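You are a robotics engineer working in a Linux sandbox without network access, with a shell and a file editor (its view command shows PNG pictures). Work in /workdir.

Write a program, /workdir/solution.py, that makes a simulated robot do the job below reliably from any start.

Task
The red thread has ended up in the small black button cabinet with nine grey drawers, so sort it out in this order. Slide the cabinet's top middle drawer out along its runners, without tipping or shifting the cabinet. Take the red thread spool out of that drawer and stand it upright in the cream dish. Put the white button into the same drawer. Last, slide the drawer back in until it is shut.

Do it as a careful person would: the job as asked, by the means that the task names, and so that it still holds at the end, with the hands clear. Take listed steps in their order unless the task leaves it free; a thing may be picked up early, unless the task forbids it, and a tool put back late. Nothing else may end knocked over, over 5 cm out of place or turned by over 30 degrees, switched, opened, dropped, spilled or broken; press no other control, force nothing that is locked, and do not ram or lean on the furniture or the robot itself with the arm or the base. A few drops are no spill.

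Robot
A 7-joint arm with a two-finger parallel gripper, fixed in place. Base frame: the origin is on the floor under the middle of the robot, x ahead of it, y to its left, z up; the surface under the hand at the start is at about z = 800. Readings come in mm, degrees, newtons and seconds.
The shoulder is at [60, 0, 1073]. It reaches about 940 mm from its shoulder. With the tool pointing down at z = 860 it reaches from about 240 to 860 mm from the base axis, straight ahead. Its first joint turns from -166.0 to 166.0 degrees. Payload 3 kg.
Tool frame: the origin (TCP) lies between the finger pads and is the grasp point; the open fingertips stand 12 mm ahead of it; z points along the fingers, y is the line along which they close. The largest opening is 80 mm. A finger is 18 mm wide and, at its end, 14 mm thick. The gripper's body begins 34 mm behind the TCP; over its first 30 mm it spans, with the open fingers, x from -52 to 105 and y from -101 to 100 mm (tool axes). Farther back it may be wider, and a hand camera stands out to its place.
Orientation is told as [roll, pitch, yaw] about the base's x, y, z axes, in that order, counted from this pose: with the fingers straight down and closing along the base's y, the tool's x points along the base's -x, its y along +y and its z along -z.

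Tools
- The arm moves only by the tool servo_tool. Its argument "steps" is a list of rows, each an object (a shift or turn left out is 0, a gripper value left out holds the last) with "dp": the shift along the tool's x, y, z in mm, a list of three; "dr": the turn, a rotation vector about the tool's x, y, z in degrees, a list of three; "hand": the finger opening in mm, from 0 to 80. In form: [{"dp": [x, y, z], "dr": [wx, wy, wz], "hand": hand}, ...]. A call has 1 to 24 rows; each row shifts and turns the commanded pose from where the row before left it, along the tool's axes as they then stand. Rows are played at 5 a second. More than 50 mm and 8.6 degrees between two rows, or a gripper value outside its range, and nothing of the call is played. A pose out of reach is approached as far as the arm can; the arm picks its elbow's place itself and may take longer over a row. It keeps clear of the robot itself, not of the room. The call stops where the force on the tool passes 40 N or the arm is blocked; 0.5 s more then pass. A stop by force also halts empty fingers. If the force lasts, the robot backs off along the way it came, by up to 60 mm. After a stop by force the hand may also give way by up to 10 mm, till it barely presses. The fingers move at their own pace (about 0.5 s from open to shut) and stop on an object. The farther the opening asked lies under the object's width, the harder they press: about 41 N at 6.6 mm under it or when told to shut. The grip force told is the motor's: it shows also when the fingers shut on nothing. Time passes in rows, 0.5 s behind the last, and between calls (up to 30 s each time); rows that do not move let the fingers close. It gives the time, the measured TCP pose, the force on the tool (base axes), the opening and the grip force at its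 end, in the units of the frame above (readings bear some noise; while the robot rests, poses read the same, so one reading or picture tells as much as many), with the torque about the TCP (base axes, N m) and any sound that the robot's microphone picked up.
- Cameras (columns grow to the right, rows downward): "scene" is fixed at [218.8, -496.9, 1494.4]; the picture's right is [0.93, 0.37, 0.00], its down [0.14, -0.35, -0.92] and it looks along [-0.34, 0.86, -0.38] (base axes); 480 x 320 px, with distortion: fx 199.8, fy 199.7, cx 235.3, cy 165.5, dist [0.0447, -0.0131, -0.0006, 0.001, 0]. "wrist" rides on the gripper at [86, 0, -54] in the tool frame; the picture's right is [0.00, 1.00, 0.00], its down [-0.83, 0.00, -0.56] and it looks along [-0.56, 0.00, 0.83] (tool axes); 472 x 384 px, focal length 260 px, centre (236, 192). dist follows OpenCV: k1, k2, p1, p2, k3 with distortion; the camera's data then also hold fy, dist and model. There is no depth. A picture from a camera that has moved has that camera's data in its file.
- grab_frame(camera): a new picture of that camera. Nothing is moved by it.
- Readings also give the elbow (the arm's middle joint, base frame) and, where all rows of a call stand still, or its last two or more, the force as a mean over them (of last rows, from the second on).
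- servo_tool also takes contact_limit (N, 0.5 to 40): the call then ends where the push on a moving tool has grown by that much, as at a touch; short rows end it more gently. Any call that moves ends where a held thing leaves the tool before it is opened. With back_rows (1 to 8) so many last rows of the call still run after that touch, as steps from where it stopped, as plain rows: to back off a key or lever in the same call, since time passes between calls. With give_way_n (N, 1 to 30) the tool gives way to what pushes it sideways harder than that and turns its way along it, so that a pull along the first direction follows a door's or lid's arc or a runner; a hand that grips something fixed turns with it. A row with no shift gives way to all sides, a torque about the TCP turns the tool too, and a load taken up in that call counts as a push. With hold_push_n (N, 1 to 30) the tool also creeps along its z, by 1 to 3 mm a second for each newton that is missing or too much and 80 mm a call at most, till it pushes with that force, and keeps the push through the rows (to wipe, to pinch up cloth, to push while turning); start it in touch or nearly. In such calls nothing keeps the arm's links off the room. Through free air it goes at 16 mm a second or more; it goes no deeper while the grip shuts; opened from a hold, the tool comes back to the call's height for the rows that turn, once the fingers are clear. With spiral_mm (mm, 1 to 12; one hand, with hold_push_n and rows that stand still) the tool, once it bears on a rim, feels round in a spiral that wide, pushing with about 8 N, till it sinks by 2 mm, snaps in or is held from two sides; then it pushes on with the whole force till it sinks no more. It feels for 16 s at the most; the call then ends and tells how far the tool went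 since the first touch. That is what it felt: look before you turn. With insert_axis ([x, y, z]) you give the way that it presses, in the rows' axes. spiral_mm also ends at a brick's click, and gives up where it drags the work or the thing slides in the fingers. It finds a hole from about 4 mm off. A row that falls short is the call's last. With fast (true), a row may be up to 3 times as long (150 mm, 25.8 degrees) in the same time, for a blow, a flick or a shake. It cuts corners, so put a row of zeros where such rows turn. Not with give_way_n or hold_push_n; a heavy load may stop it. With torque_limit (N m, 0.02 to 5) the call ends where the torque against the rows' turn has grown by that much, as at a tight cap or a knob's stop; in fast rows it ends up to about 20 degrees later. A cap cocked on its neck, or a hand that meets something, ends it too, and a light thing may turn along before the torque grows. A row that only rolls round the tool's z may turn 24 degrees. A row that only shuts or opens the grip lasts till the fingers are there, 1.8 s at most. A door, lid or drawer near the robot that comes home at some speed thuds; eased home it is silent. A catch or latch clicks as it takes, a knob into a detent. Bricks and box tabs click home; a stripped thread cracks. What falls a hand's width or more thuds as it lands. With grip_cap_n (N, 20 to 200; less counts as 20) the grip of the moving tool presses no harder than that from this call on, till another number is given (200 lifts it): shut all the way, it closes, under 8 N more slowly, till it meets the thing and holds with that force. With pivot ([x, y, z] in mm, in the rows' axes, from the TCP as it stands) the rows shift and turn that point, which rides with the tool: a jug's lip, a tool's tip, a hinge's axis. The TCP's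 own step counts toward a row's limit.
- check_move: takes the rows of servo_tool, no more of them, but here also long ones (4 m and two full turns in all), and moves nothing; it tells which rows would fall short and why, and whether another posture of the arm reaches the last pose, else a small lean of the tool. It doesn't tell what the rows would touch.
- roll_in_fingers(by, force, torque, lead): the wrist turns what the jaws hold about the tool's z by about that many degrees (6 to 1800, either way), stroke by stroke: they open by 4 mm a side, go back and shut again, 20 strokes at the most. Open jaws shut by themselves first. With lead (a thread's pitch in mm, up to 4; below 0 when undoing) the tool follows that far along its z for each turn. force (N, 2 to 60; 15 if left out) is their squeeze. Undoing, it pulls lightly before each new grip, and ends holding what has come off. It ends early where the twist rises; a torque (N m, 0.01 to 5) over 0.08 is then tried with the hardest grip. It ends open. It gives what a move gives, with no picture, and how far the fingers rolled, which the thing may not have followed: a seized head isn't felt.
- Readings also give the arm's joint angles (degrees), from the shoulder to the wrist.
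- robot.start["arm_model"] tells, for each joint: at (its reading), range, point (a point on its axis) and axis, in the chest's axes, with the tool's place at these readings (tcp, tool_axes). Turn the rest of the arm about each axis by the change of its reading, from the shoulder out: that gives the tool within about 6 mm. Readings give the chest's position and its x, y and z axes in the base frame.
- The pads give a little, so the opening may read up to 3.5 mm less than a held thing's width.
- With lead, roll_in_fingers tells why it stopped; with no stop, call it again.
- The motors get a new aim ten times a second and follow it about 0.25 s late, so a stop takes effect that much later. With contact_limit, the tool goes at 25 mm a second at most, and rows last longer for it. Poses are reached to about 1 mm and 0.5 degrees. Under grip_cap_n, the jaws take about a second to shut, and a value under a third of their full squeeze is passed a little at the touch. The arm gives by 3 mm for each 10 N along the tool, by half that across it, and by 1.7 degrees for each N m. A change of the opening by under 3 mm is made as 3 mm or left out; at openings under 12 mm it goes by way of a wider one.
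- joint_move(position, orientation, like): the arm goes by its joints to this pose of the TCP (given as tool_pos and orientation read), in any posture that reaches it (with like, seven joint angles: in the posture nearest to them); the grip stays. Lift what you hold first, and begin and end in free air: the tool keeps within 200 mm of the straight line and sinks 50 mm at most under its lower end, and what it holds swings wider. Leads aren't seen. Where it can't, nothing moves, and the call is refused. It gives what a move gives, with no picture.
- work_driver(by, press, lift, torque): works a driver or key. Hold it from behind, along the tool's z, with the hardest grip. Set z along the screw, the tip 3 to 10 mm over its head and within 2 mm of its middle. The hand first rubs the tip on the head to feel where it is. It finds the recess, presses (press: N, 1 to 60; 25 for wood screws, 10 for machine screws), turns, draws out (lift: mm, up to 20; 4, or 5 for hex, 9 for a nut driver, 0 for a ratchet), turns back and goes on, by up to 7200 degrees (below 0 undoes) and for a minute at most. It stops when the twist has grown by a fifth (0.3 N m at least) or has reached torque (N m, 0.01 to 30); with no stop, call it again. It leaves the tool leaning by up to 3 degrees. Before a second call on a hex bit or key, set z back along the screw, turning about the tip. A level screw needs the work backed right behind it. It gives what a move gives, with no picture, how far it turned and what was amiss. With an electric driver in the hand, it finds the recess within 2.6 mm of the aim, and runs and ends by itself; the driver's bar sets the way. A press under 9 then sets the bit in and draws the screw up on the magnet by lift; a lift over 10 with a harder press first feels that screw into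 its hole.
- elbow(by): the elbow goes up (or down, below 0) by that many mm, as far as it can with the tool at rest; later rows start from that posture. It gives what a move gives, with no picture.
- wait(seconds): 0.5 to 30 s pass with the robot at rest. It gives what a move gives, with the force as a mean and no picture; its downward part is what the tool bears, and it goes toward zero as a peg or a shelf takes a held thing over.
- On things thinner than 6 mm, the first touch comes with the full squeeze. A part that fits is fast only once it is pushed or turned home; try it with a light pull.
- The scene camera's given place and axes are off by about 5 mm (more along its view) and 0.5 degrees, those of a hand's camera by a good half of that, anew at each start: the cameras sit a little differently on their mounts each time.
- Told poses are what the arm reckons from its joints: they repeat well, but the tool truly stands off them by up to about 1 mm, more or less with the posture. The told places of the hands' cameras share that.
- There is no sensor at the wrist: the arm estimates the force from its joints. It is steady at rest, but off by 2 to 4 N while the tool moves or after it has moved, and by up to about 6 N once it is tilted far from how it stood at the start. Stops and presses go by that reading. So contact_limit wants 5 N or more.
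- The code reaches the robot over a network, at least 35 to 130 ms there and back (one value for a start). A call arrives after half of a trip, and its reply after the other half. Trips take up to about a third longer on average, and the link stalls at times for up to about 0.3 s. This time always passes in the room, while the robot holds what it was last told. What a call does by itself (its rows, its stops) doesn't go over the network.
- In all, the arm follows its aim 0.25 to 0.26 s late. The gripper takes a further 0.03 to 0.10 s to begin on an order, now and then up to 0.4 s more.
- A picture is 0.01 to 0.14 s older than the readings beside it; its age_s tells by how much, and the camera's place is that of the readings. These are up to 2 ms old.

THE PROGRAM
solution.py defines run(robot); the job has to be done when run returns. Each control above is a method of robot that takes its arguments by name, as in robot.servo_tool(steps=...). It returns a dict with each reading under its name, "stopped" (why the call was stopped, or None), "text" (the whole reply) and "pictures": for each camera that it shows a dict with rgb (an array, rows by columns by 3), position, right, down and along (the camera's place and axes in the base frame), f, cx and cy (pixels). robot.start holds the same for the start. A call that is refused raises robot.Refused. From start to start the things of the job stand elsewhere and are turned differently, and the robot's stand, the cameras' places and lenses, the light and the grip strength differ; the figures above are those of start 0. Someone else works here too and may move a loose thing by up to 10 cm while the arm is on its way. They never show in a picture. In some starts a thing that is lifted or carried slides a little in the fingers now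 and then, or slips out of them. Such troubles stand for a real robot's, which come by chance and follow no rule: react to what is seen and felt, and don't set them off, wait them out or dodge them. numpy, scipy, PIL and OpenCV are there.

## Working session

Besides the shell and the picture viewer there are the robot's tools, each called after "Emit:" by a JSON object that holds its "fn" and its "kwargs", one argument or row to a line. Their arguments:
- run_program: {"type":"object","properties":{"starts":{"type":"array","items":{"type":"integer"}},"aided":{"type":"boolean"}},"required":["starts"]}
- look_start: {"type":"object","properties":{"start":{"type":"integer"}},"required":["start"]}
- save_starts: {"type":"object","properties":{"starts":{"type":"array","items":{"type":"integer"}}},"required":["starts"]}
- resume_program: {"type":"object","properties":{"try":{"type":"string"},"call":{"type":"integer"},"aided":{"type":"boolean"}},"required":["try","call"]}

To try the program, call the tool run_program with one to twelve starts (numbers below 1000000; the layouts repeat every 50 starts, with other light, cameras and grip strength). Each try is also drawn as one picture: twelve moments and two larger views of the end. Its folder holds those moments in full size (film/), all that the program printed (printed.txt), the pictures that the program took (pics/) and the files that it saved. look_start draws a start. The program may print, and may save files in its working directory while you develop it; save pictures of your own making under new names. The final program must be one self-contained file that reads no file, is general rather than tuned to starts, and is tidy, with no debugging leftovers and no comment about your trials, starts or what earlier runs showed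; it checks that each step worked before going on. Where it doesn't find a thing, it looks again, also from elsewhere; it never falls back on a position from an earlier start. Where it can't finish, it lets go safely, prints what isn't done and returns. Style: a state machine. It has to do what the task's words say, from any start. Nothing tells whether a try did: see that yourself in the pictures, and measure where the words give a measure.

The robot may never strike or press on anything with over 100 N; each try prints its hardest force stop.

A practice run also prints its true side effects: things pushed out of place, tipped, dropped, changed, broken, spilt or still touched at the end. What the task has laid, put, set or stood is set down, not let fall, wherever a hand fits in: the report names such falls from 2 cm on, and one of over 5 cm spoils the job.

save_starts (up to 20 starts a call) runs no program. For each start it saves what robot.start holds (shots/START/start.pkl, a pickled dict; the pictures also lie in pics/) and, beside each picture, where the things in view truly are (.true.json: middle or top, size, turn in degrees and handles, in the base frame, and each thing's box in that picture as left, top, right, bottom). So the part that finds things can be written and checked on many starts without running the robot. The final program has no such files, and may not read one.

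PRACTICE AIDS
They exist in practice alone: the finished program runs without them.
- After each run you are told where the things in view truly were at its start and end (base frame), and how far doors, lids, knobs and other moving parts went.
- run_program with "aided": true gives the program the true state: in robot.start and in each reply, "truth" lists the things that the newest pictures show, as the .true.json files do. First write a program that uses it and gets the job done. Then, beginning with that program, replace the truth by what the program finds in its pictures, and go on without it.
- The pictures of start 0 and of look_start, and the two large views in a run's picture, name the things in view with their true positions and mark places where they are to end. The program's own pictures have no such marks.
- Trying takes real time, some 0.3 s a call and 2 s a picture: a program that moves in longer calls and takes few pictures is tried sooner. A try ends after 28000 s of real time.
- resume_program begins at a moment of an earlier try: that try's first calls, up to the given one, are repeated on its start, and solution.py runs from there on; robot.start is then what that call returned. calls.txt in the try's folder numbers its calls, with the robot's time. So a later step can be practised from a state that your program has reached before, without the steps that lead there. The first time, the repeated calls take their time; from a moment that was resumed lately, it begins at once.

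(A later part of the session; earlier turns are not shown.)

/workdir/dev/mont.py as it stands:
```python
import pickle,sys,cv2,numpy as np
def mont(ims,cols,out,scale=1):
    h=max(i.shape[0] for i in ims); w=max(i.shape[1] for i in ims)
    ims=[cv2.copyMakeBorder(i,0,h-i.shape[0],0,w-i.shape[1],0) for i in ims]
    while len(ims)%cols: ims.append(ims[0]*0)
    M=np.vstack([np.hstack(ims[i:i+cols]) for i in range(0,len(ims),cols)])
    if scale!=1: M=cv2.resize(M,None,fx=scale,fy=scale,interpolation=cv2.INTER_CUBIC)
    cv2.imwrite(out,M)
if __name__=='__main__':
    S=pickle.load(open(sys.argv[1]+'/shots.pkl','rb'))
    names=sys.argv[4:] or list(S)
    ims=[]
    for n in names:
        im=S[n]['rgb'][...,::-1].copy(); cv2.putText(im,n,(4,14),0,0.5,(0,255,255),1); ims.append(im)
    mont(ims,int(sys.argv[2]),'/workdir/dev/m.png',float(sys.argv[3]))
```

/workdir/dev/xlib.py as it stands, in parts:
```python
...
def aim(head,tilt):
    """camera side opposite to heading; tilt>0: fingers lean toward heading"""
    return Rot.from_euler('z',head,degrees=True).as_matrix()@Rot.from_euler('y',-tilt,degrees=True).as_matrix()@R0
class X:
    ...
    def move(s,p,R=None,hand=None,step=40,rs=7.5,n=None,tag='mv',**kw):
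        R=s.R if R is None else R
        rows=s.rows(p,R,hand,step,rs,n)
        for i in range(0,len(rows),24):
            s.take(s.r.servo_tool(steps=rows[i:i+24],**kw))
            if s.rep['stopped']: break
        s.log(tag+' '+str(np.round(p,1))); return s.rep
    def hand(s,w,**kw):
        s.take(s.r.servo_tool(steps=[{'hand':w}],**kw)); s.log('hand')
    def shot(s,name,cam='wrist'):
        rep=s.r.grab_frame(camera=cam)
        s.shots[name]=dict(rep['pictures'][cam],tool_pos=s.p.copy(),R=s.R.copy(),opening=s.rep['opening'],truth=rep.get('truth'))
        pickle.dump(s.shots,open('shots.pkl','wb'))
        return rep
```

View /workdir/dev/m.png

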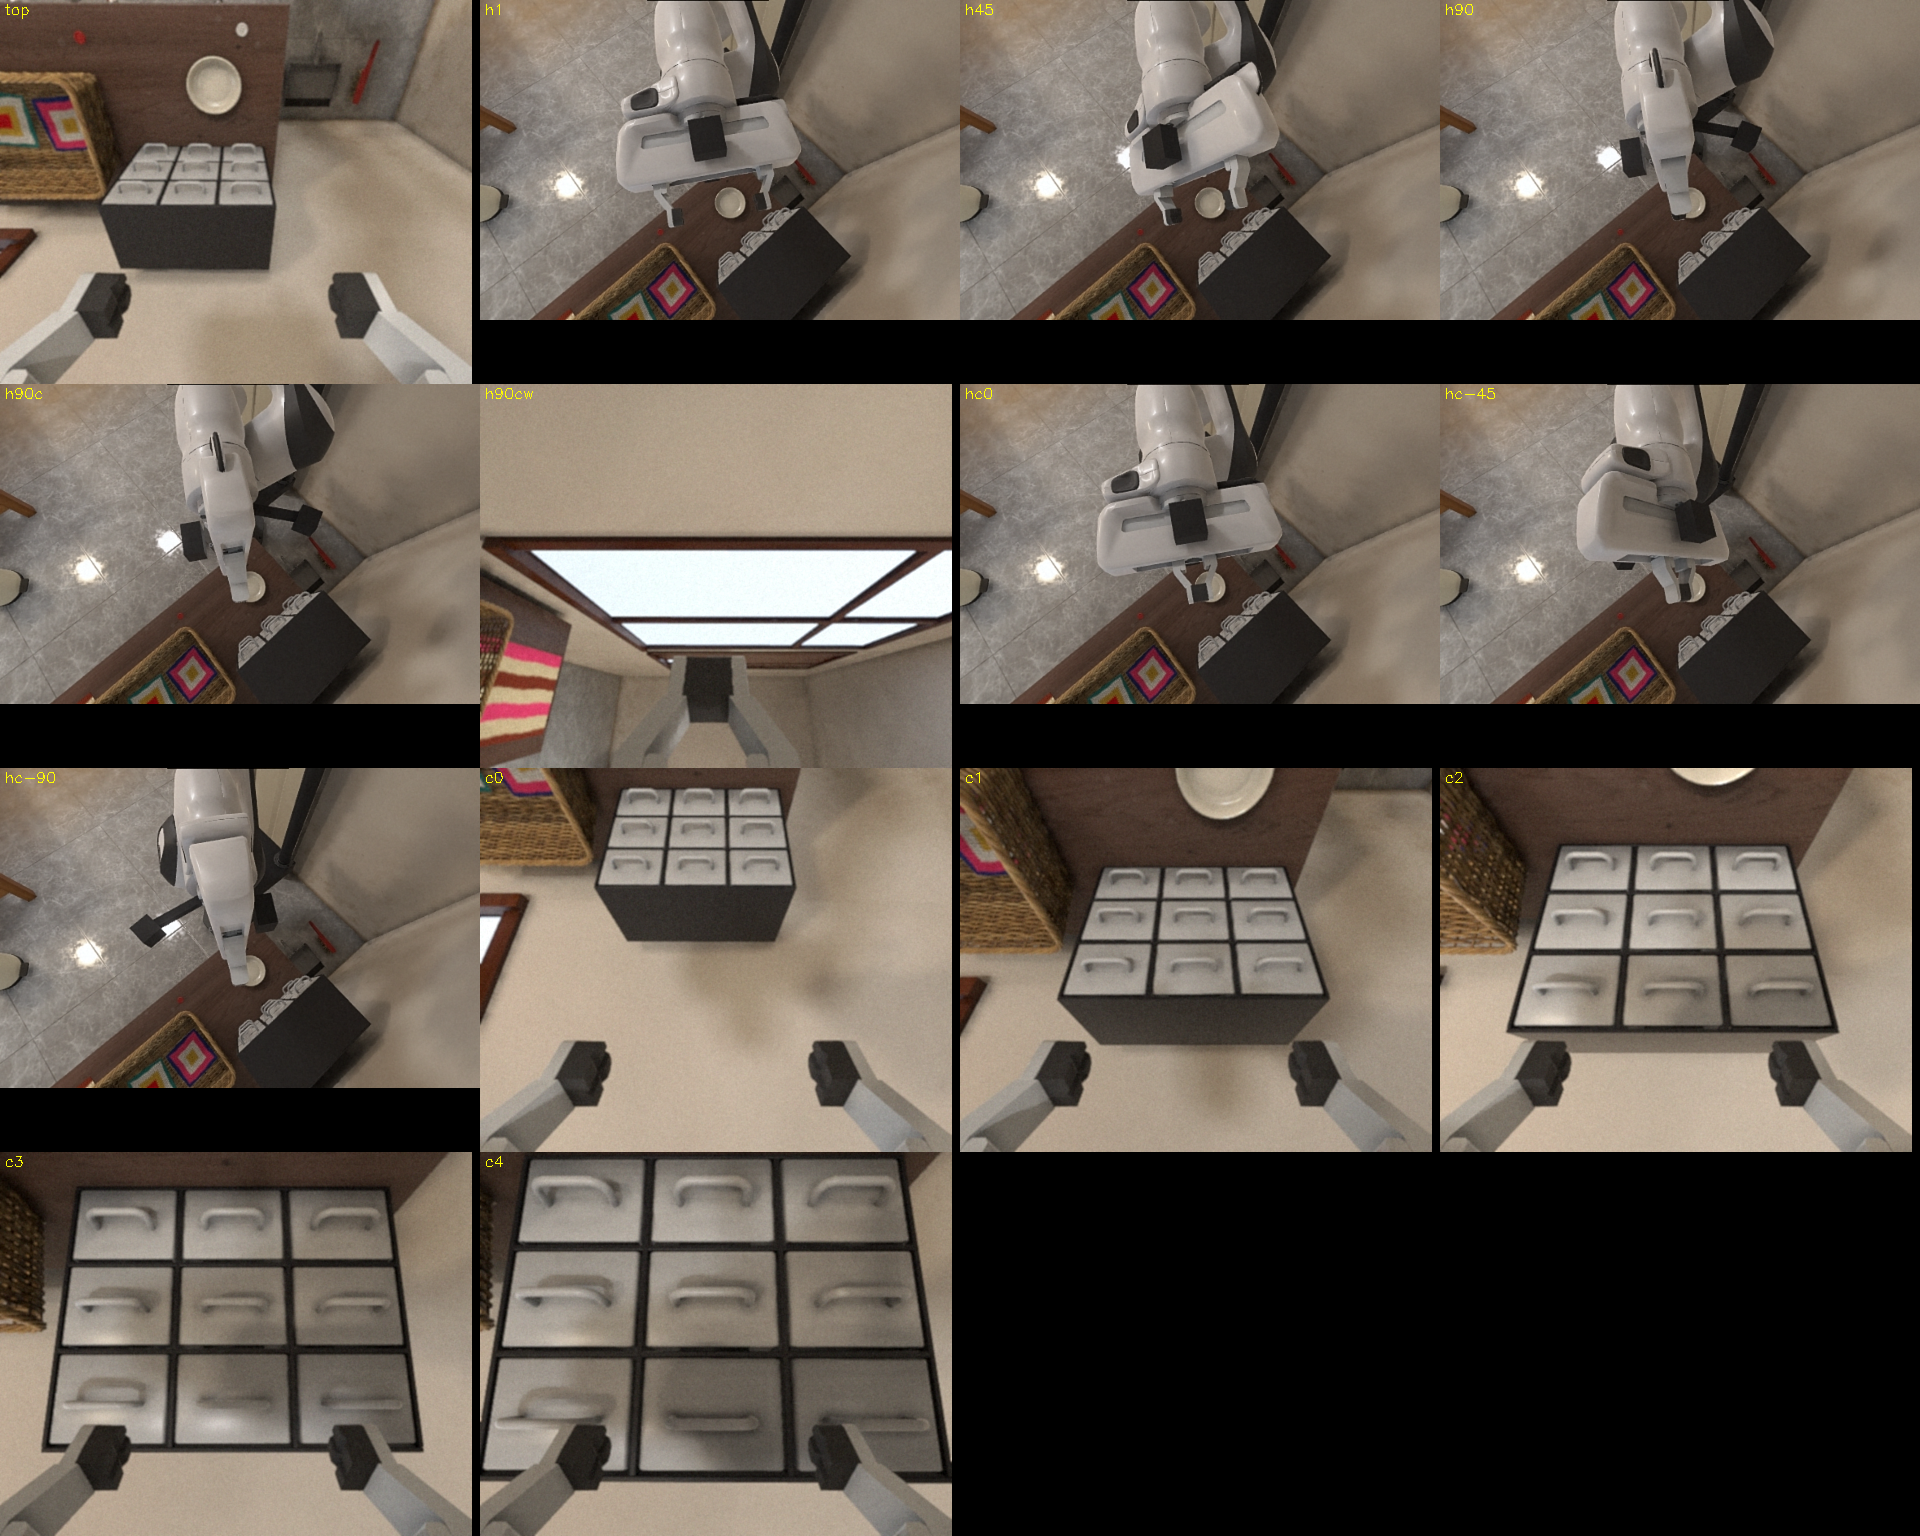

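```bash
cd /workdir; ls . dev runs; cat > dev/geo.py <<'E'
import numpy as np, cv2, pickle
def project(c,P):
    P=np.asarray(P,float); d=P-c['position']
    z=d@c['along']; x=(d@c['right'])/z; y=(d@c['down'])/z
    if c.get('dist') is not None:
        k1,k2,p1,p2,k3=c['dist']; r2=x*x+y*y; g=1+k1*r2+k2*r2*r2+k3*r2**3
        x,y=x*g+2*p1*x*y+p2*(r2+2*x*x), y*g+p1*(r2+2*y*y)+2*p2*x*y
    return np.stack([c['f']*x+c['cx'],c.get('fy',c['f'])*y+c['cy']],-1)
def rect(c,o,u,v,ur,vr,s,grid=20,off=0.5):
    a=np.arange(ur[0],ur[1],1/s); b=np.arange(vr[0],vr[1],1/s)
    P=np.asarray(o,float)+a[None,:,None]*np.asarray(u,float)+b[:,None,None]*np.asarray(v,float)
    q=(project(c,P)-off).astype(np.float32)
    im=cv2.remap(np.ascontiguousarray(c['rgb'][...,::-1]),q[...,0],q[...,1],cv2.INTER_CUBIC)
    if grid:
        ov=im.copy()
        for g in range(int(np.ceil(ur[0]/grid))*grid,ur[1],grid):
            X=int((g-ur[0])*s); cv2.line(ov,(X,0),(X,im.shape[0]),(0,255,255),1); cv2.putText(im,str(g),(X+1,10),0,0.35,(0,255,0),1);cv2.putText(ov,str(g),(X+1,10),0,0.35,(0,255,0),1)
        for g in range(int(np.ceil(vr[0]/grid))*grid,vr[1],grid):
            Y=int((g-vr[0])*s); cv2.line(ov,(0,Y),(im.shape[1],Y),(0,255,255),1); cv2.putText(im,str(g),(0,Y-1),0,0.35,(0,255,0),1);cv2.putText(ov,str(g),(0,Y-1),0,0.35,(0,255,0),1)
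        im=cv2.addWeighted(im,0.7,ov,0.3,0)
    return im
E
cd dev; python3 - <<'E'
from geo import *; from mont import mont
S=pickle.load(open('../runs/004_start25/shots.pkl','rb'))
ims=[]
for n,ax in [('h90c',0),('hc-90',0),('hc0',1),('h1',1)]:
    c=S[n]; R=c['R']
    ims.append(rect(c,c['tool_pos'],R[:,ax],R[:,2],(-130,130),(-220,30),3))
    print(n,R.T@(c['position']-c['tool_pos']))
mont(ims,2,'m.png')
E
```

```text
.:
dev
pics
runs
shots
solution.py
start0

dev:
e1.py
list.py
m.png
m_scene_0.png
m_scene_16.png
m_scene_32.png
m_wrist_0.png
m_wrist_12.png
m_wrist_24.png
m_wrist_36.png
mont.py
xlib.py

runs:
004_start25
h90c [ -7.32796169 251.84576387  26.00100377]
hc-90 [   7.15550021 -252.10370735   28.02587301]
hc0 [-251.6          -7.41853262   26.41714167]
h1 [-251.98426444   -5.59541018   26.43750859]
```

View /workdir/dev/m.png

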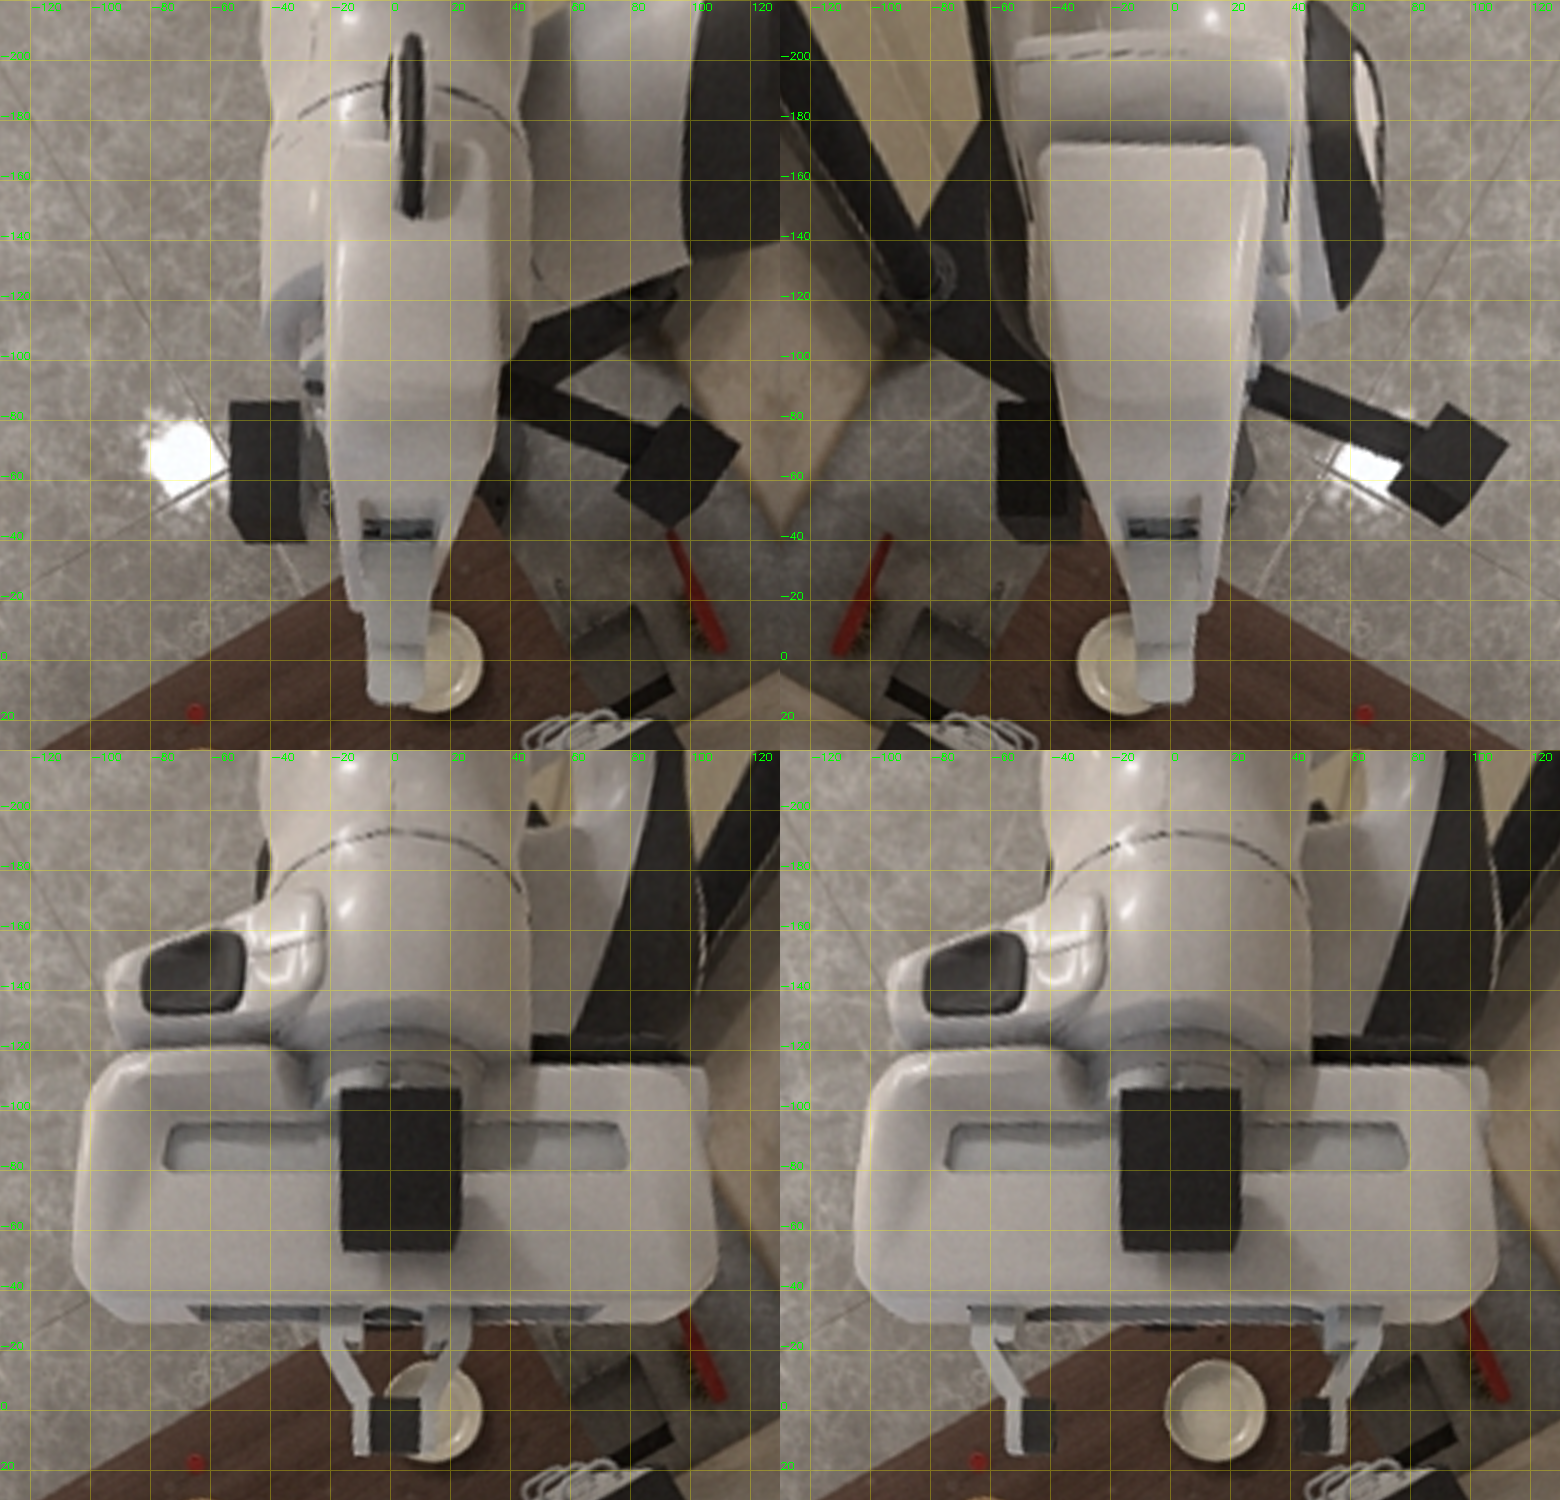

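```bash
cd /workdir/dev; python3 - <<'E'
from geo import *; from mont import mont
S=pickle.load(open('../runs/004_start25/shots.pkl','rb'))
ims=[]
for n in ['c2','c3']:
    c=S[n]; print(c['position'])
    ims.append(rect(c,(330,595,800),(1,0,0),(0,0,-1),(-165,165),(-255,15),2.7))
ims.append(rect(S['c3'],(330,573,800),(1,0,0),(0,0,-1),(-55,55),(-245,-155),8.1,10))
ims.append(rect(S['top'],(294,454,800),(1,0,0),(0,-1,0),(-110,110),(-70,110),4.05,20))
mont(ims,2,'m.png')
for t in S['c3']['truth']: print(t)
E
```

```text
[ 330.3  358.3 1084.2]
[330.8 380.3 996.9]
{'name': 'top centre drawer of the button cabinet', 'centre': [330.0, 668.0, 987.0], 'handles': [[330.0, 573.0, 1003.0]], 'moves': 'slides', 'axis': [0.0, -1.0, 0.0], 'now': 0.0, 'shut_open': [0.0, 115.0]}
{'name': 'button dish', 'top': [294.0, 454.0, 806.0], 'size': [60.0, 60.0], 'yaw': -116.0}
{'name': 'button dish', 'centre': [294.0, 454.0, 813.0], 'size': [110.0, 107.0, 26.0], 'yaw': -116.0, 'tilt': 0, 'foot_top_z': [800.0, 826.0]}
{'name': 'top right drawer of the button cabinet', 'centre': [429.0, 668.0, 987.0], 'handles': [[429.0, 573.0, 1003.0]], 'moves': 'slides', 'axis': [0.0, -1.0, 0.0], 'now': 0.0, 'shut_open': [0.0, 115.0]}
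{'name': 'top left drawer of the button cabinet', 'centre': [231.0, 668.0, 987.0], 'handles': [[231.0, 573.0, 1003.0]], 'moves': 'slides', 'axis': [0.0, -1.0, 0.0], 'now': 0.0, 'shut_open': [0.0, 115.0]}
{'name': 'middle centre drawer of the button cabinet', 'centre': [330.0, 668.0, 908.0], 'handles': [[330.0, 573.0, 924.0]], 'moves': 'slides', 'axis': [0.0, -1.0, 0.0], 'now': 0.0, 'shut_open': [0.0, 115.0]}
{'name': 'button cabinet', 'centre': [330.0, 675.0, 920.0], 'size': [160.0, 300.0, 240.0], 'yaw': -90.0, 'tilt': 0, 'foot_top_z': [800.0, 1040.0]}
{'name': 'middle right drawer of the button cabinet', 'centre': [429.0, 668.0, 908.0], 'handles': [[429.0, 573.0, 924.0]], 'moves': 'slides', 'axis': [0.0, -1.0, 0.0], 'now': 0.0, 'shut_open': [0.0, 115.0]}
{'name': 'middle left drawer of the button cabinet', 'centre': [231.0, 668.0, 908.0], 'handles': [[231.0, 573.0, 924.0]], 'moves': 'slides', 'axis': [0.0, -1.0, 0.0], 'now': 0.0, 'shut_open': [0.0, 115.0]}
{'name': 'bottom centre drawer of the button cabinet', 'centre': [330.0, 668.0, 830.0], 'handles': [[330.0, 573.0, 845.0]], 'moves': 'slides', 'axis': [0.0, -1.0, 0.0], 'now': 0.0, 'shut_open': [0.0, 115.0]}
{'name': 'bottom right drawer of the button cabinet', 'centre': [429.0, 668.0, 830.0], 'handles': [[429.0, 573.0, 845.0]], 'moves': 'slides', 'axis': [0.0, -1.0, 0.0], 'now': 0.0, 'shut_open': [0.0, 115.0]}
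{'name': 'bottom left drawer of the button cabinet', 'centre': [231.0, 668.0, 830.0], 'handles': [[231.0, 573.0, 845.0]], 'moves': 'slides', 'axis': [0.0, -1.0, 0.0], 'now': 0.0, 'shut_open': [0.0, 115.0]}
{'name': 'button', 'centre': [550.0, 370.0, 802.0], 'size': [22.0, 21.0, 4.0], 'yaw': -90.0, 'tilt': 0, 'foot_top_z': [800.0, 804.0]}
{'name': 'crochet square', 'centre': [625.0, 540.0, 810.0], 'corners': [[690.0, 484.0, 810.0], [681.0, 605.0, 810.0], [560.0, 596.0, 810.0], [569.0, 475.0, 810.0]], 'top_z': 811.0, 'own_corners': [[560.0, 596.0, 810.0], [569.0, 475.0, 810.0], [690.0, 484.0, 810.0], [681.0, 605.0, 810.0]], 'lies_open': 1.0}
{'name': 'basket for finished work', 'centre': [700.0, 540.0, 865.0], 'size': [360.0, 250.0, 130.0], 'yaw': 0.0, 'tilt': 0, 'foot_top_z': [800.0, 930.0]}
```

View /workdir/dev/m.png

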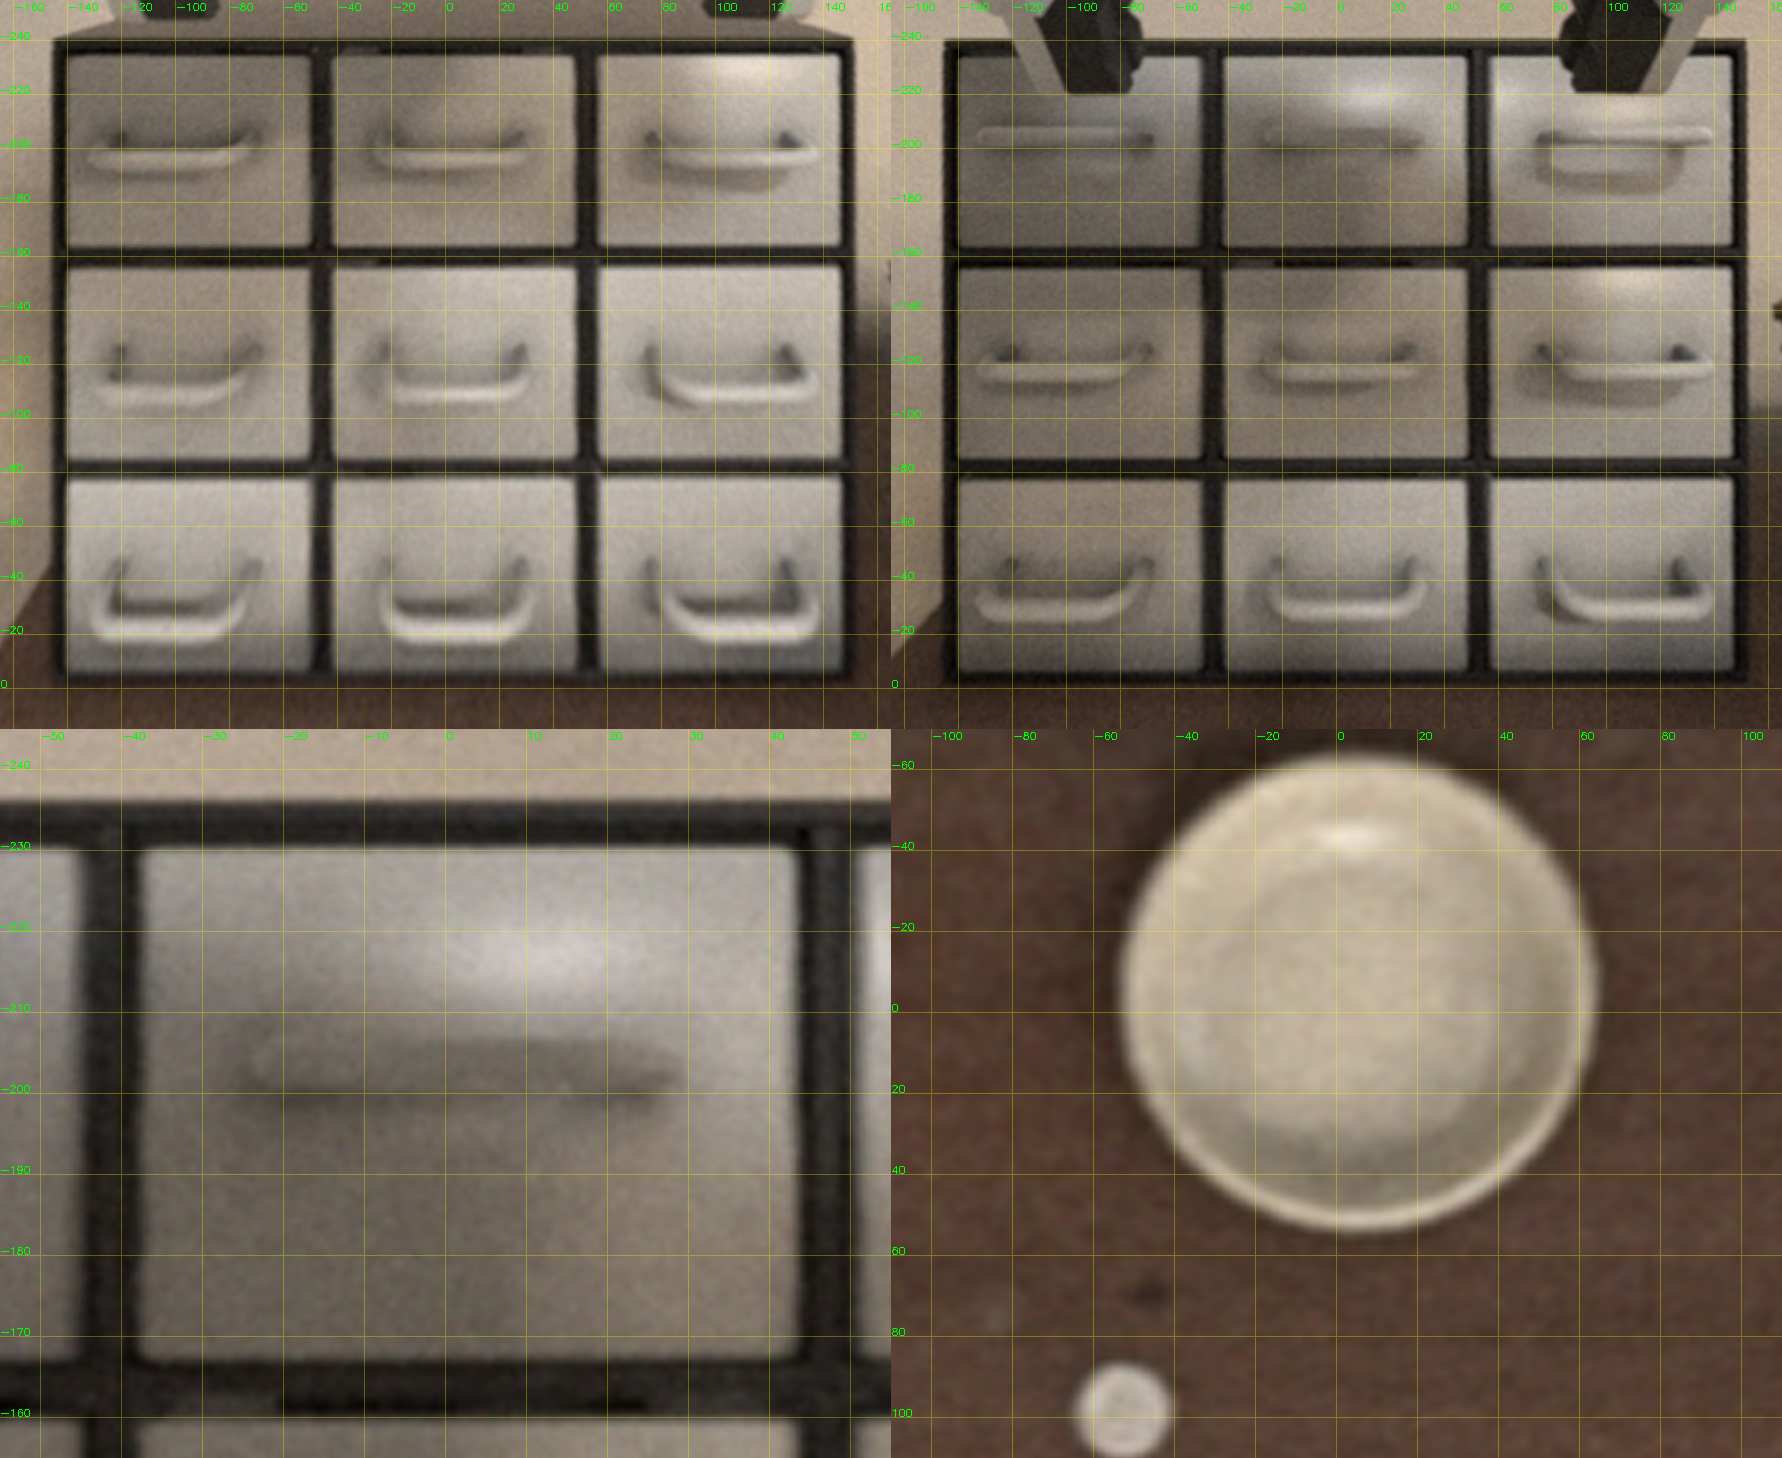

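```bash
cd /workdir; cat > dev/e2.py <<'E'
def run(robot):
    x=X(robot)
    X0,Yf=330,595
    R=aim(90,35)
    x.move([X0,440,1200],aim(90,10))
    h=np.array([X0,Yf-15,1003.])
    x.move(h-60*R[:,2],R,hand=68)
    x.move(h,R,contact_limit=8); x.shot('h0'); x.shot('h0s','scene')
    x.hand(0); x.shot('h1')
    for i in range(11):
        x.move(x.p+[0,-10,0],R,step=5,contact_limit=25,tag='pull')
        if x.rep['stopped']: break
    rep=x.shot('h2'); print([t for t in rep['truth'] if 'top centre' in t['name'] or 'button cabinet'==t['name']])
    x.hand(68)
    x.move(x.p-60*R[:,2],R); x.shot('o0'); x.shot('o0s','scene')
    x.move([X0,500,1150],aim(90,0),hand=80); x.shot('o1')
    x.move([X0,570,1120],aim(90,-20)); rep=x.shot('o2'); print([t for t in rep['truth'] if 'spool' in t['name']])
    x.move([X0-60,500,1150],aim(40,0)); x.shot('o3')
    x.move([X0-80,520,1120],aim(0,10)); x.shot('o4')
    x.move([X0-150,500,1020],aim(0,30)); x.shot('o5')
    x.move([X0-150,460,1150],aim(0,0)); x.shot('o6s','scene')
E
cat dev/xlib.py dev/e2.py > solution.py
```

```text
(no output)
```

Emit:
{"fn": "run_program", "kwargs": {
  "starts": [25],
  "aided": true
}}

```text
start 25: the program ran to its end; ended at 32 s after 35 calls; force stops 0; side effects: none; picture: runs/005_start25/film.png
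truly, at the start (base frame, mm): top centre drawer of the button cabinet middle [330.0, 668.0, 987.0], slid to 0.0 (shut 0.0, open 115.0); button dish top [294.0, 454.0, 806.0], turned -116.0 degrees; button middle [238.0, 356.0, 802.0], turned 68.0 degrees; top left drawer of the button cabinet middle [231.0, 668.0, 987.0], slid to 0.0 (shut 0.0, open 115.0)
truly, at the end (base frame, mm): top centre drawer of the button cabinet middle [330.0, 559.0, 987.0], slid to 105.2 (shut 0.0, open 115.0); thread spool middle [330.0, 536.0, 988.0], turned -90.0 degrees; button dish top [294.0, 454.0, 806.0], turned -116.0 degrees; button middle [238.0, 356.0, 802.0], turned 68.0 degrees; top centre drawer of the button cabinet top [330.0, 543.0, 965.0], turned -90.0 degrees; button middle [330.0, 580.0, 968.0], turned -90.0 degrees; top left drawer of the button cabinet middle [231.0, 664.0, 987.0], slid to 0.0 (shut 0.0, open 115.0); middle left drawer of the button cabinet middle [231.0, 664.0, 908.0], slid to 0.0 (shut 0.0, open 115.0); middle centre drawer of the button cabinet middle [330.0, 664.0, 908.0], slid to 0.0 (shut 0.0, open 115.0); button cabinet middle [330.0, 671.0, 920.0], turned -90.0 degrees; button dish middle [294.0, 454.0, 813.0], turned -116.0 degrees; top right drawer of the button cabinet middle [429.0, 664.0, 987.0], slid to 0.0 (shut 0.0, open 115.0); bottom left drawer of the button cabinet middle [231.0, 664.0, 830.0], slid to 0.0 (shut 0.0, open 115.0); middle right drawer of the button cabinet middle [429.0, 664.0, 908.0], slid to 0.0 (shut 0.0, open 115.0); bottom centre drawer of the button cabinet middle [330.0, 664.0, 830.0], slid to 0.0 (shut 0.0, open 115.0)
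truly, parts that move: top centre drawer of the button cabinet slides from 0 (shut) to 115 (open) mm: 0 at the start, 0 to 105.2 on the way, 105.2 at the end; top left drawer of the button cabinet slides from 0 (shut) to 115 (open) mm: 0 at the start, 0 to 0 on the way, 0 at the end; top right drawer of the button cabinet slides from 0 (shut) to 115 (open) mm: 0 at the start, 0 to 0 on the way, 0 at the end; middle centre drawer of the button cabinet slides from 0 (shut) to 115 (open) mm: 0 at the start, 0 to 0 on the way, 0 at the end; middle left drawer of the button cabinet slides from 0 (shut) to 115 (open) mm: 0 at the start, 0 to 0 on the way, 0 at the end; middle right drawer of the button cabinet slides from 0 (shut) to 115 (open) mm: 0 at the start, 0 to 0 on the way, 0 at the end; bottom centre drawer of the button cabinet slides from 0 (shut) to 115 (open) mm: 0 at the start, 0 to 0 on the way, 0 at the end; bottom left drawer of the button cabinet slides from 0 (shut) to 115 (open) mm: 0 at the start, 0 to 0 on the way, 0 at the end
90.9 1002.1] t 18.1 [329.8, 490.8, 1002.3] [0.0, -35.0, 90.0] F [0.0, 4.5, 0.4] T [-0.09, 0.37, -0.16] op 54.7 40.8 q [74.3, -0.2, -11.6, 137.8, 56.1, 18.4, -77.6] stop None []
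pull [ 329.8  480.8 1002.3] t 19.1 [330.0, 480.7, 1002.1] [0.0, -35.0, 90.1] F [-1.0, 3.5, -0.9] T [-0.03, 0.25, 0.1] op 54.7 41.2 q [73.9, -1.5, -11.7, 139.3, 56.3, 18.4, -78.4] stop None []
pull [ 330.   470.7 1002.1] t 20.1 [330.5, 470.8, 1002.4] [0.0, -35.0, 90.2] F [-1.2, 3.8, 0.2] T [-0.26, 0.16, 0.09] op 54.7 41.1 q [73.5, -2.9, -12.0, 140.8, 56.4, 18.6, -79.4] stop None []
[{'name': 'top centre drawer of the button cabinet', 'centre': [330.0, 559.0, 987.0], 'handles': [[330.0, 464.0, 1003.0]], 'moves': 'slides', 'axis': [0.0, -1.0, 0.0], 'now': 105.2, 'shut_open': [0.0, 115.0]}, {'name': 'button cabinet', 'centre': [330.0, 671.0, 920.0], 'size': [160.0, 300.0, 240.0], 'yaw': -90.0, 'tilt': 0, 'foot_top_z': [800.0, 1040.0]}]
hand t 21.1 [330.1, 469.9, 1003.3] [0.0, -34.9, 89.7] F [-0.7, -0.4, 1.0] T [-0.13, 0.12, -0.04] op 67.7 0.0 q [73.5, -3.2, -11.8, 141.0, 55.9, 18.2, -78.5] stop None []
mv [ 330.1  435.5 1052.4] t 22.1 [329.7, 435.1, 1052.5] [0.0, -34.8, 90.2] F [0.6, 0.1, 0.6] T [0.03, 0.37, 0.07] op 67.7 0.1 q [68.7, -14.0, -11.1, 145.8, 41.9, 23.5, -68.3] stop None []
mv [ 330  500 1150] t 23.8 [330.5, 500.3, 1150.9] [-0.1, 0.3, 89.8] F [-0.6, -1.2, -1.6] T [0.11, -0.02, 0.04] op 79.9 0.0 q [60.4, 1.4, 1.3, 104.9, -0.3, 73.9, -28.0] stop None []
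mv [ 330  570 1120] t 25.0 [329.8, 569.6, 1120.7] [-0.2, 19.5, 90.0] F [-1.4, 0.1, -0.2] T [0.15, -0.09, 0.05] op 79.9 0.1 q [67.4, 27.2, -0.2, 71.1, -7.6, 99.6, -22.8] stop None []
[{'name': 'thread spool', 'centre': [330.0, 536.0, 988.0], 'size': [28.0, 28.0, 43.0], 'yaw': -90.0, 'tilt': 0, 'foot_top_z': [967.0, 1010.0]}]
mv [ 270  500 1150] t 27.4 [270.3, 500.4, 1149.8] [0.2, 0.4, 40.1] F [0.0, -0.2, 0.4] T [0.07, 0.15, -0.01] op 79.9 0.1 q [68.1, -3.2, -1.0, 110.5, 0.3, 72.9, 27.0] stop None []
mv [ 250  520 1120] t 29.2 [249.4, 520.6, 1120.1] [0.0, -9.9, 0.0] F [0.4, -1.3, 0.7] T [0.33, 0.02, 0.23] op 79.9 0.2 q [68.3, -2.5, 4.4, 115.1, -10.3, 64.7, 76.9] stop None []
mv [ 180  500 1020] t 30.6 [181.1, 498.8, 1019.8] [0.2, -30.4, -0.2] F [1.2, -0.4, 0.7] T [-0.05, 0.08, -0.12] op 79.9 0.1 q [71.3, -2.7, 13.0, 132.1, -37.8, 53.7, 108.2] stop None []
mv [ 180  460 1150] t 32.3 [180.2, 460.8, 1149.3] [-0.3, 0.3, 0.1] F [1.0, 0.6, 2.2] T [0.08, 0.3, -0.01] op 79.9 0.0 q [75.0, -14.8, 0.2, 123.1, 0.3, 72.0, 75.0] stop None []
```

```bash
cd /workdir; cut -c1-135 runs/005_start25/printed.txt | head -16; python3 dev/mont.py runs/005_start25 4 1
```

```text
mv [ 330  440 1200] t 3.1 [329.6, 439.9, 1200.1] [0.1, -10.0, 90.3] F [0.0, 0.3, 0.6] T [-0.07, 0.06, 0.16] op 79.9 0.0 q [68.6, -13.8,
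mv [ 330.   545.6 1052.1] t 4.7 [330.8, 545.2, 1052.3] [0.0, -35.1, 89.6] F [1.4, -1.9, 1.4] T [0.0, 0.13, 0.13] op 68.0 0.1 q [73.8, 1
mv [ 330.  580. 1003.] t 7.7 [330.6, 580.5, 1002.7] [-0.1, -35.0, 90.2] F [0.1, -0.3, 1.8] T [-0.07, 0.02, 0.23] op 68.0 0.1 q [77.8, 1
hand t 9.3 [330.7, 580.3, 1002.2] [0.0, -35.0, 90.1] F [0.0, -0.7, 2.0] T [-0.07, 0.09, 0.18] op 54.7 41.1 q [77.7, 11.8, -11.8, 123.2,
pull [ 330.7  570.3 1002.2] t 10.3 [330.7, 571.3, 1002.3] [0.0, -35.0, 90.1] F [0.6, 2.7, 1.3] T [-0.2, 0.11, -0.18] op 54.7 41.3 q [77
pull [ 330.7  561.3 1002.3] t 11.3 [330.5, 561.4, 1002.3] [0.0, -35.0, 90.0] F [1.5, 2.5, 0.4] T [-0.01, 0.48, 0.18] op 54.7 40.8 q [76
pull [ 330.5  551.4 1002.3] t 12.3 [330.4, 551.1, 1002.3] [0.0, -35.1, 90.0] F [0.9, 4.1, 0.2] T [-0.13, 0.17, 0.0] op 54.7 41.4 q [76.
pull [ 330.4  541.1 1002.3] t 13.3 [330.2, 541.1, 1002.4] [0.0, -35.0, 90.0] F [1.8, 4.6, 1.2] T [-0.35, 0.1, 0.15] op 54.7 41.2 q [76.
pull [ 330.2  531.1 1002.4] t 14.2 [330.1, 531.2, 1002.4] [0.0, -35.0, 90.0] F [-0.2, 3.9, 0.5] T [-0.14, 0.22, 0.03] op 54.7 41.4 q [7
pull [ 330.1  521.2 1002.4] t 15.2 [329.8, 520.5, 1002.4] [0.0, -35.0, 89.9] F [1.0, 3.6, 0.6] T [-0.27, 0.3, 0.34] op 54.7 41.2 q [75.
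pull [ 329.8  510.5 1002.4] t 16.2 [329.8, 510.7, 1002.2] [0.0, -35.0, 89.9] F [0.0, 3.8, 1.5] T [-0.07, 0.25, 0.12] op 54.7 41.2 q [75
pull [ 329.8  500.7 1002.2] t 17.1 [330.1, 500.9, 1002.1] [0.0, -35.0, 90.0] F [-0.5, 3.0, 0.6] T [-0.08, 0.23, 0.07] op 54.7 40.4 q [7
pull [ 330.1  490.9 1002.1] t 18.1 [329.8, 490.8, 1002.3] [0.0, -35.0, 90.0] F [0.0, 4.5, 0.4] T [-0.09, 0.37, -0.16] op 54.7 40.8 q [7
pull [ 329.8  480.8 1002.3] t 19.1 [330.0, 480.7, 1002.1] [0.0, -35.0, 90.1] F [-1.0, 3.5, -0.9] T [-0.03, 0.25, 0.1] op 54.7 41.2 q [7
pull [ 330.   470.7 1002.1] t 20.1 [330.5, 470.8, 1002.4] [0.0, -35.0, 90.2] F [-1.2, 3.8, 0.2] T [-0.26, 0.16, 0.09] op 54.7 41.1 q [7
[{'name': 'top centre drawer of the button cabinet', 'centre': [330.0, 559.0, 987.0], 'handles': [[330.0, 464.0, 1003.0]], 'moves': 'sl
```

View /workdir/dev/m.png

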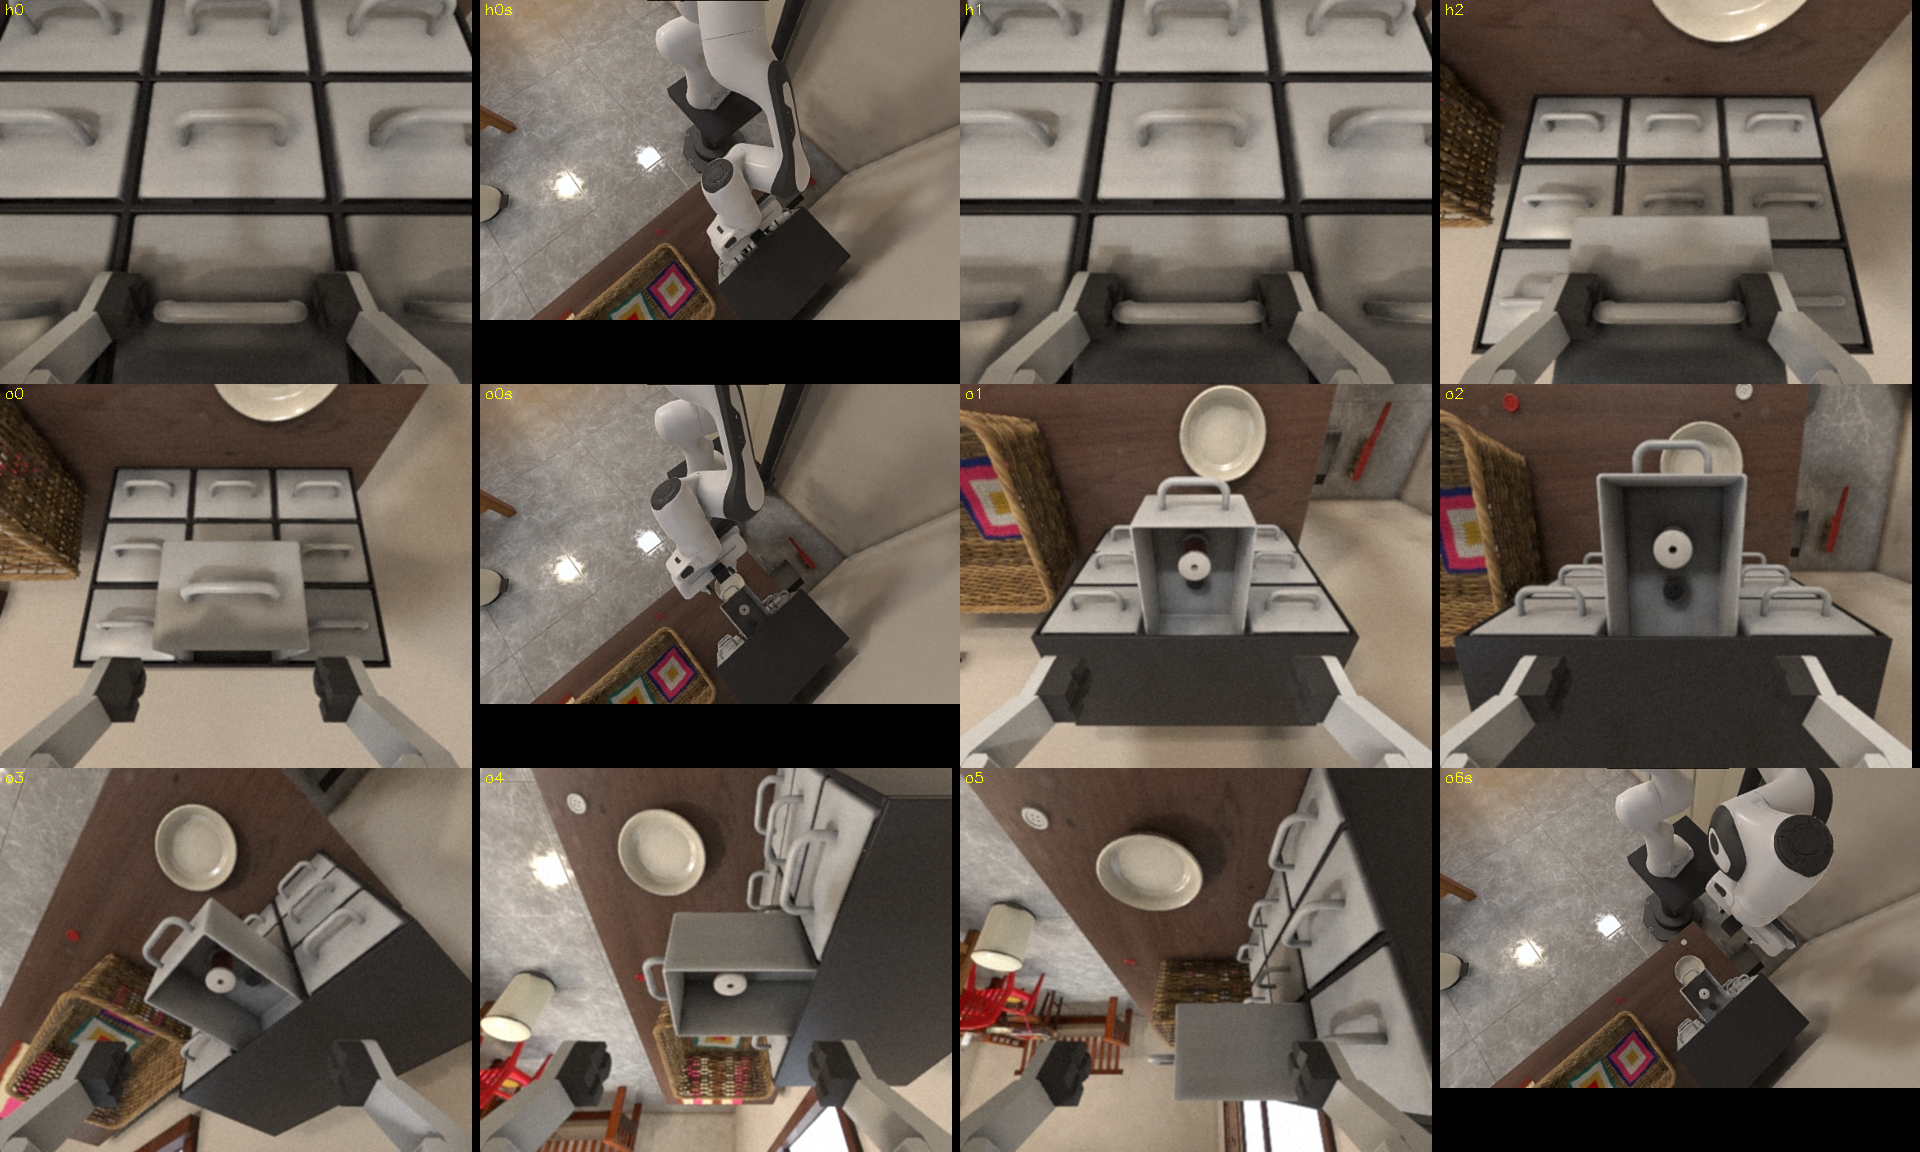

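```bash
cd /workdir; cat > dev/e3.py <<'E'
def tr(x,name):
    rep=x.shot(name); T={t['name']+('' if 'centre' in t else '#'):t for t in rep['truth']}
    d=T.get('top centre drawer of the button cabinet',{}); c=T.get('button cabinet',{}) ; m=T.get('middle centre drawer of the button cabinet',{})
    print('   TRUTH now',d.get('now'),d.get('handles'),'mid',m.get('centre'),'cab',c.get('centre'),c.get('yaw'),c.get('tilt'))
def run(robot):
    x=X(robot)
    X0,Yf,_=[t for t in robot.start['truth'] if 'top centre' in t['name']][0]['handles'][0]; Yf+=22
    R=aim(90,35)
    x.move([X0,Yf-155,1200],aim(90,10))
    h=np.array([X0,Yf-15,1003.])
    x.move(h-60*R[:,2],R,hand=68)
    x.move(h,R,contact_limit=8); tr(x,'a')
    x.hand(0); tr(x,'b')
    y=0
    for d in [2,2,2,4,10,40,30,10,4,4,4,4,4]:
        y+=d
        x.move(h+[0,-y,0],R,step=4,tag='pull %d'%y); tr(x,'p%d'%y)
    for d in [50,50,6,4,3,3,2,2,2]:
        y-=d
        x.move(h+[0,-y,0],R,step=4,tag='push %d'%y); tr(x,'q%d'%y)
    x.hand(68)
    x.move(x.p-60*R[:,2],R); tr(x,'e')
E
cat dev/xlib.py dev/e3.py > solution.py; cd dev;  python3 - <<'E'
from geo import *; from mont import mont
S=pickle.load(open('../runs/005_start25/shots.pkl','rb'))
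ims=[]
ims.append(rect(S['o5'],(285,591,800),(0,1,0),(0,0,-1),(-150,10),(-250,-140),5,10))
ims.append(rect(S['o2'],(330,591,1034),(1,0,0),(0,-1,0),(-80,80),(-10,145),5,10))
ims.append(rect(S['o4'],(330,591,800),(0,1,0),(0,0,-1),(-150,10),(-250,-140),5,10))
ims.append(rect(S['o1'],(330,536,1010),(1,0,0),(0,-1,0),(-50,50),(-50,47),8,10))
mont(ims,2,'m.png')
E
```

```text
(no output)
```

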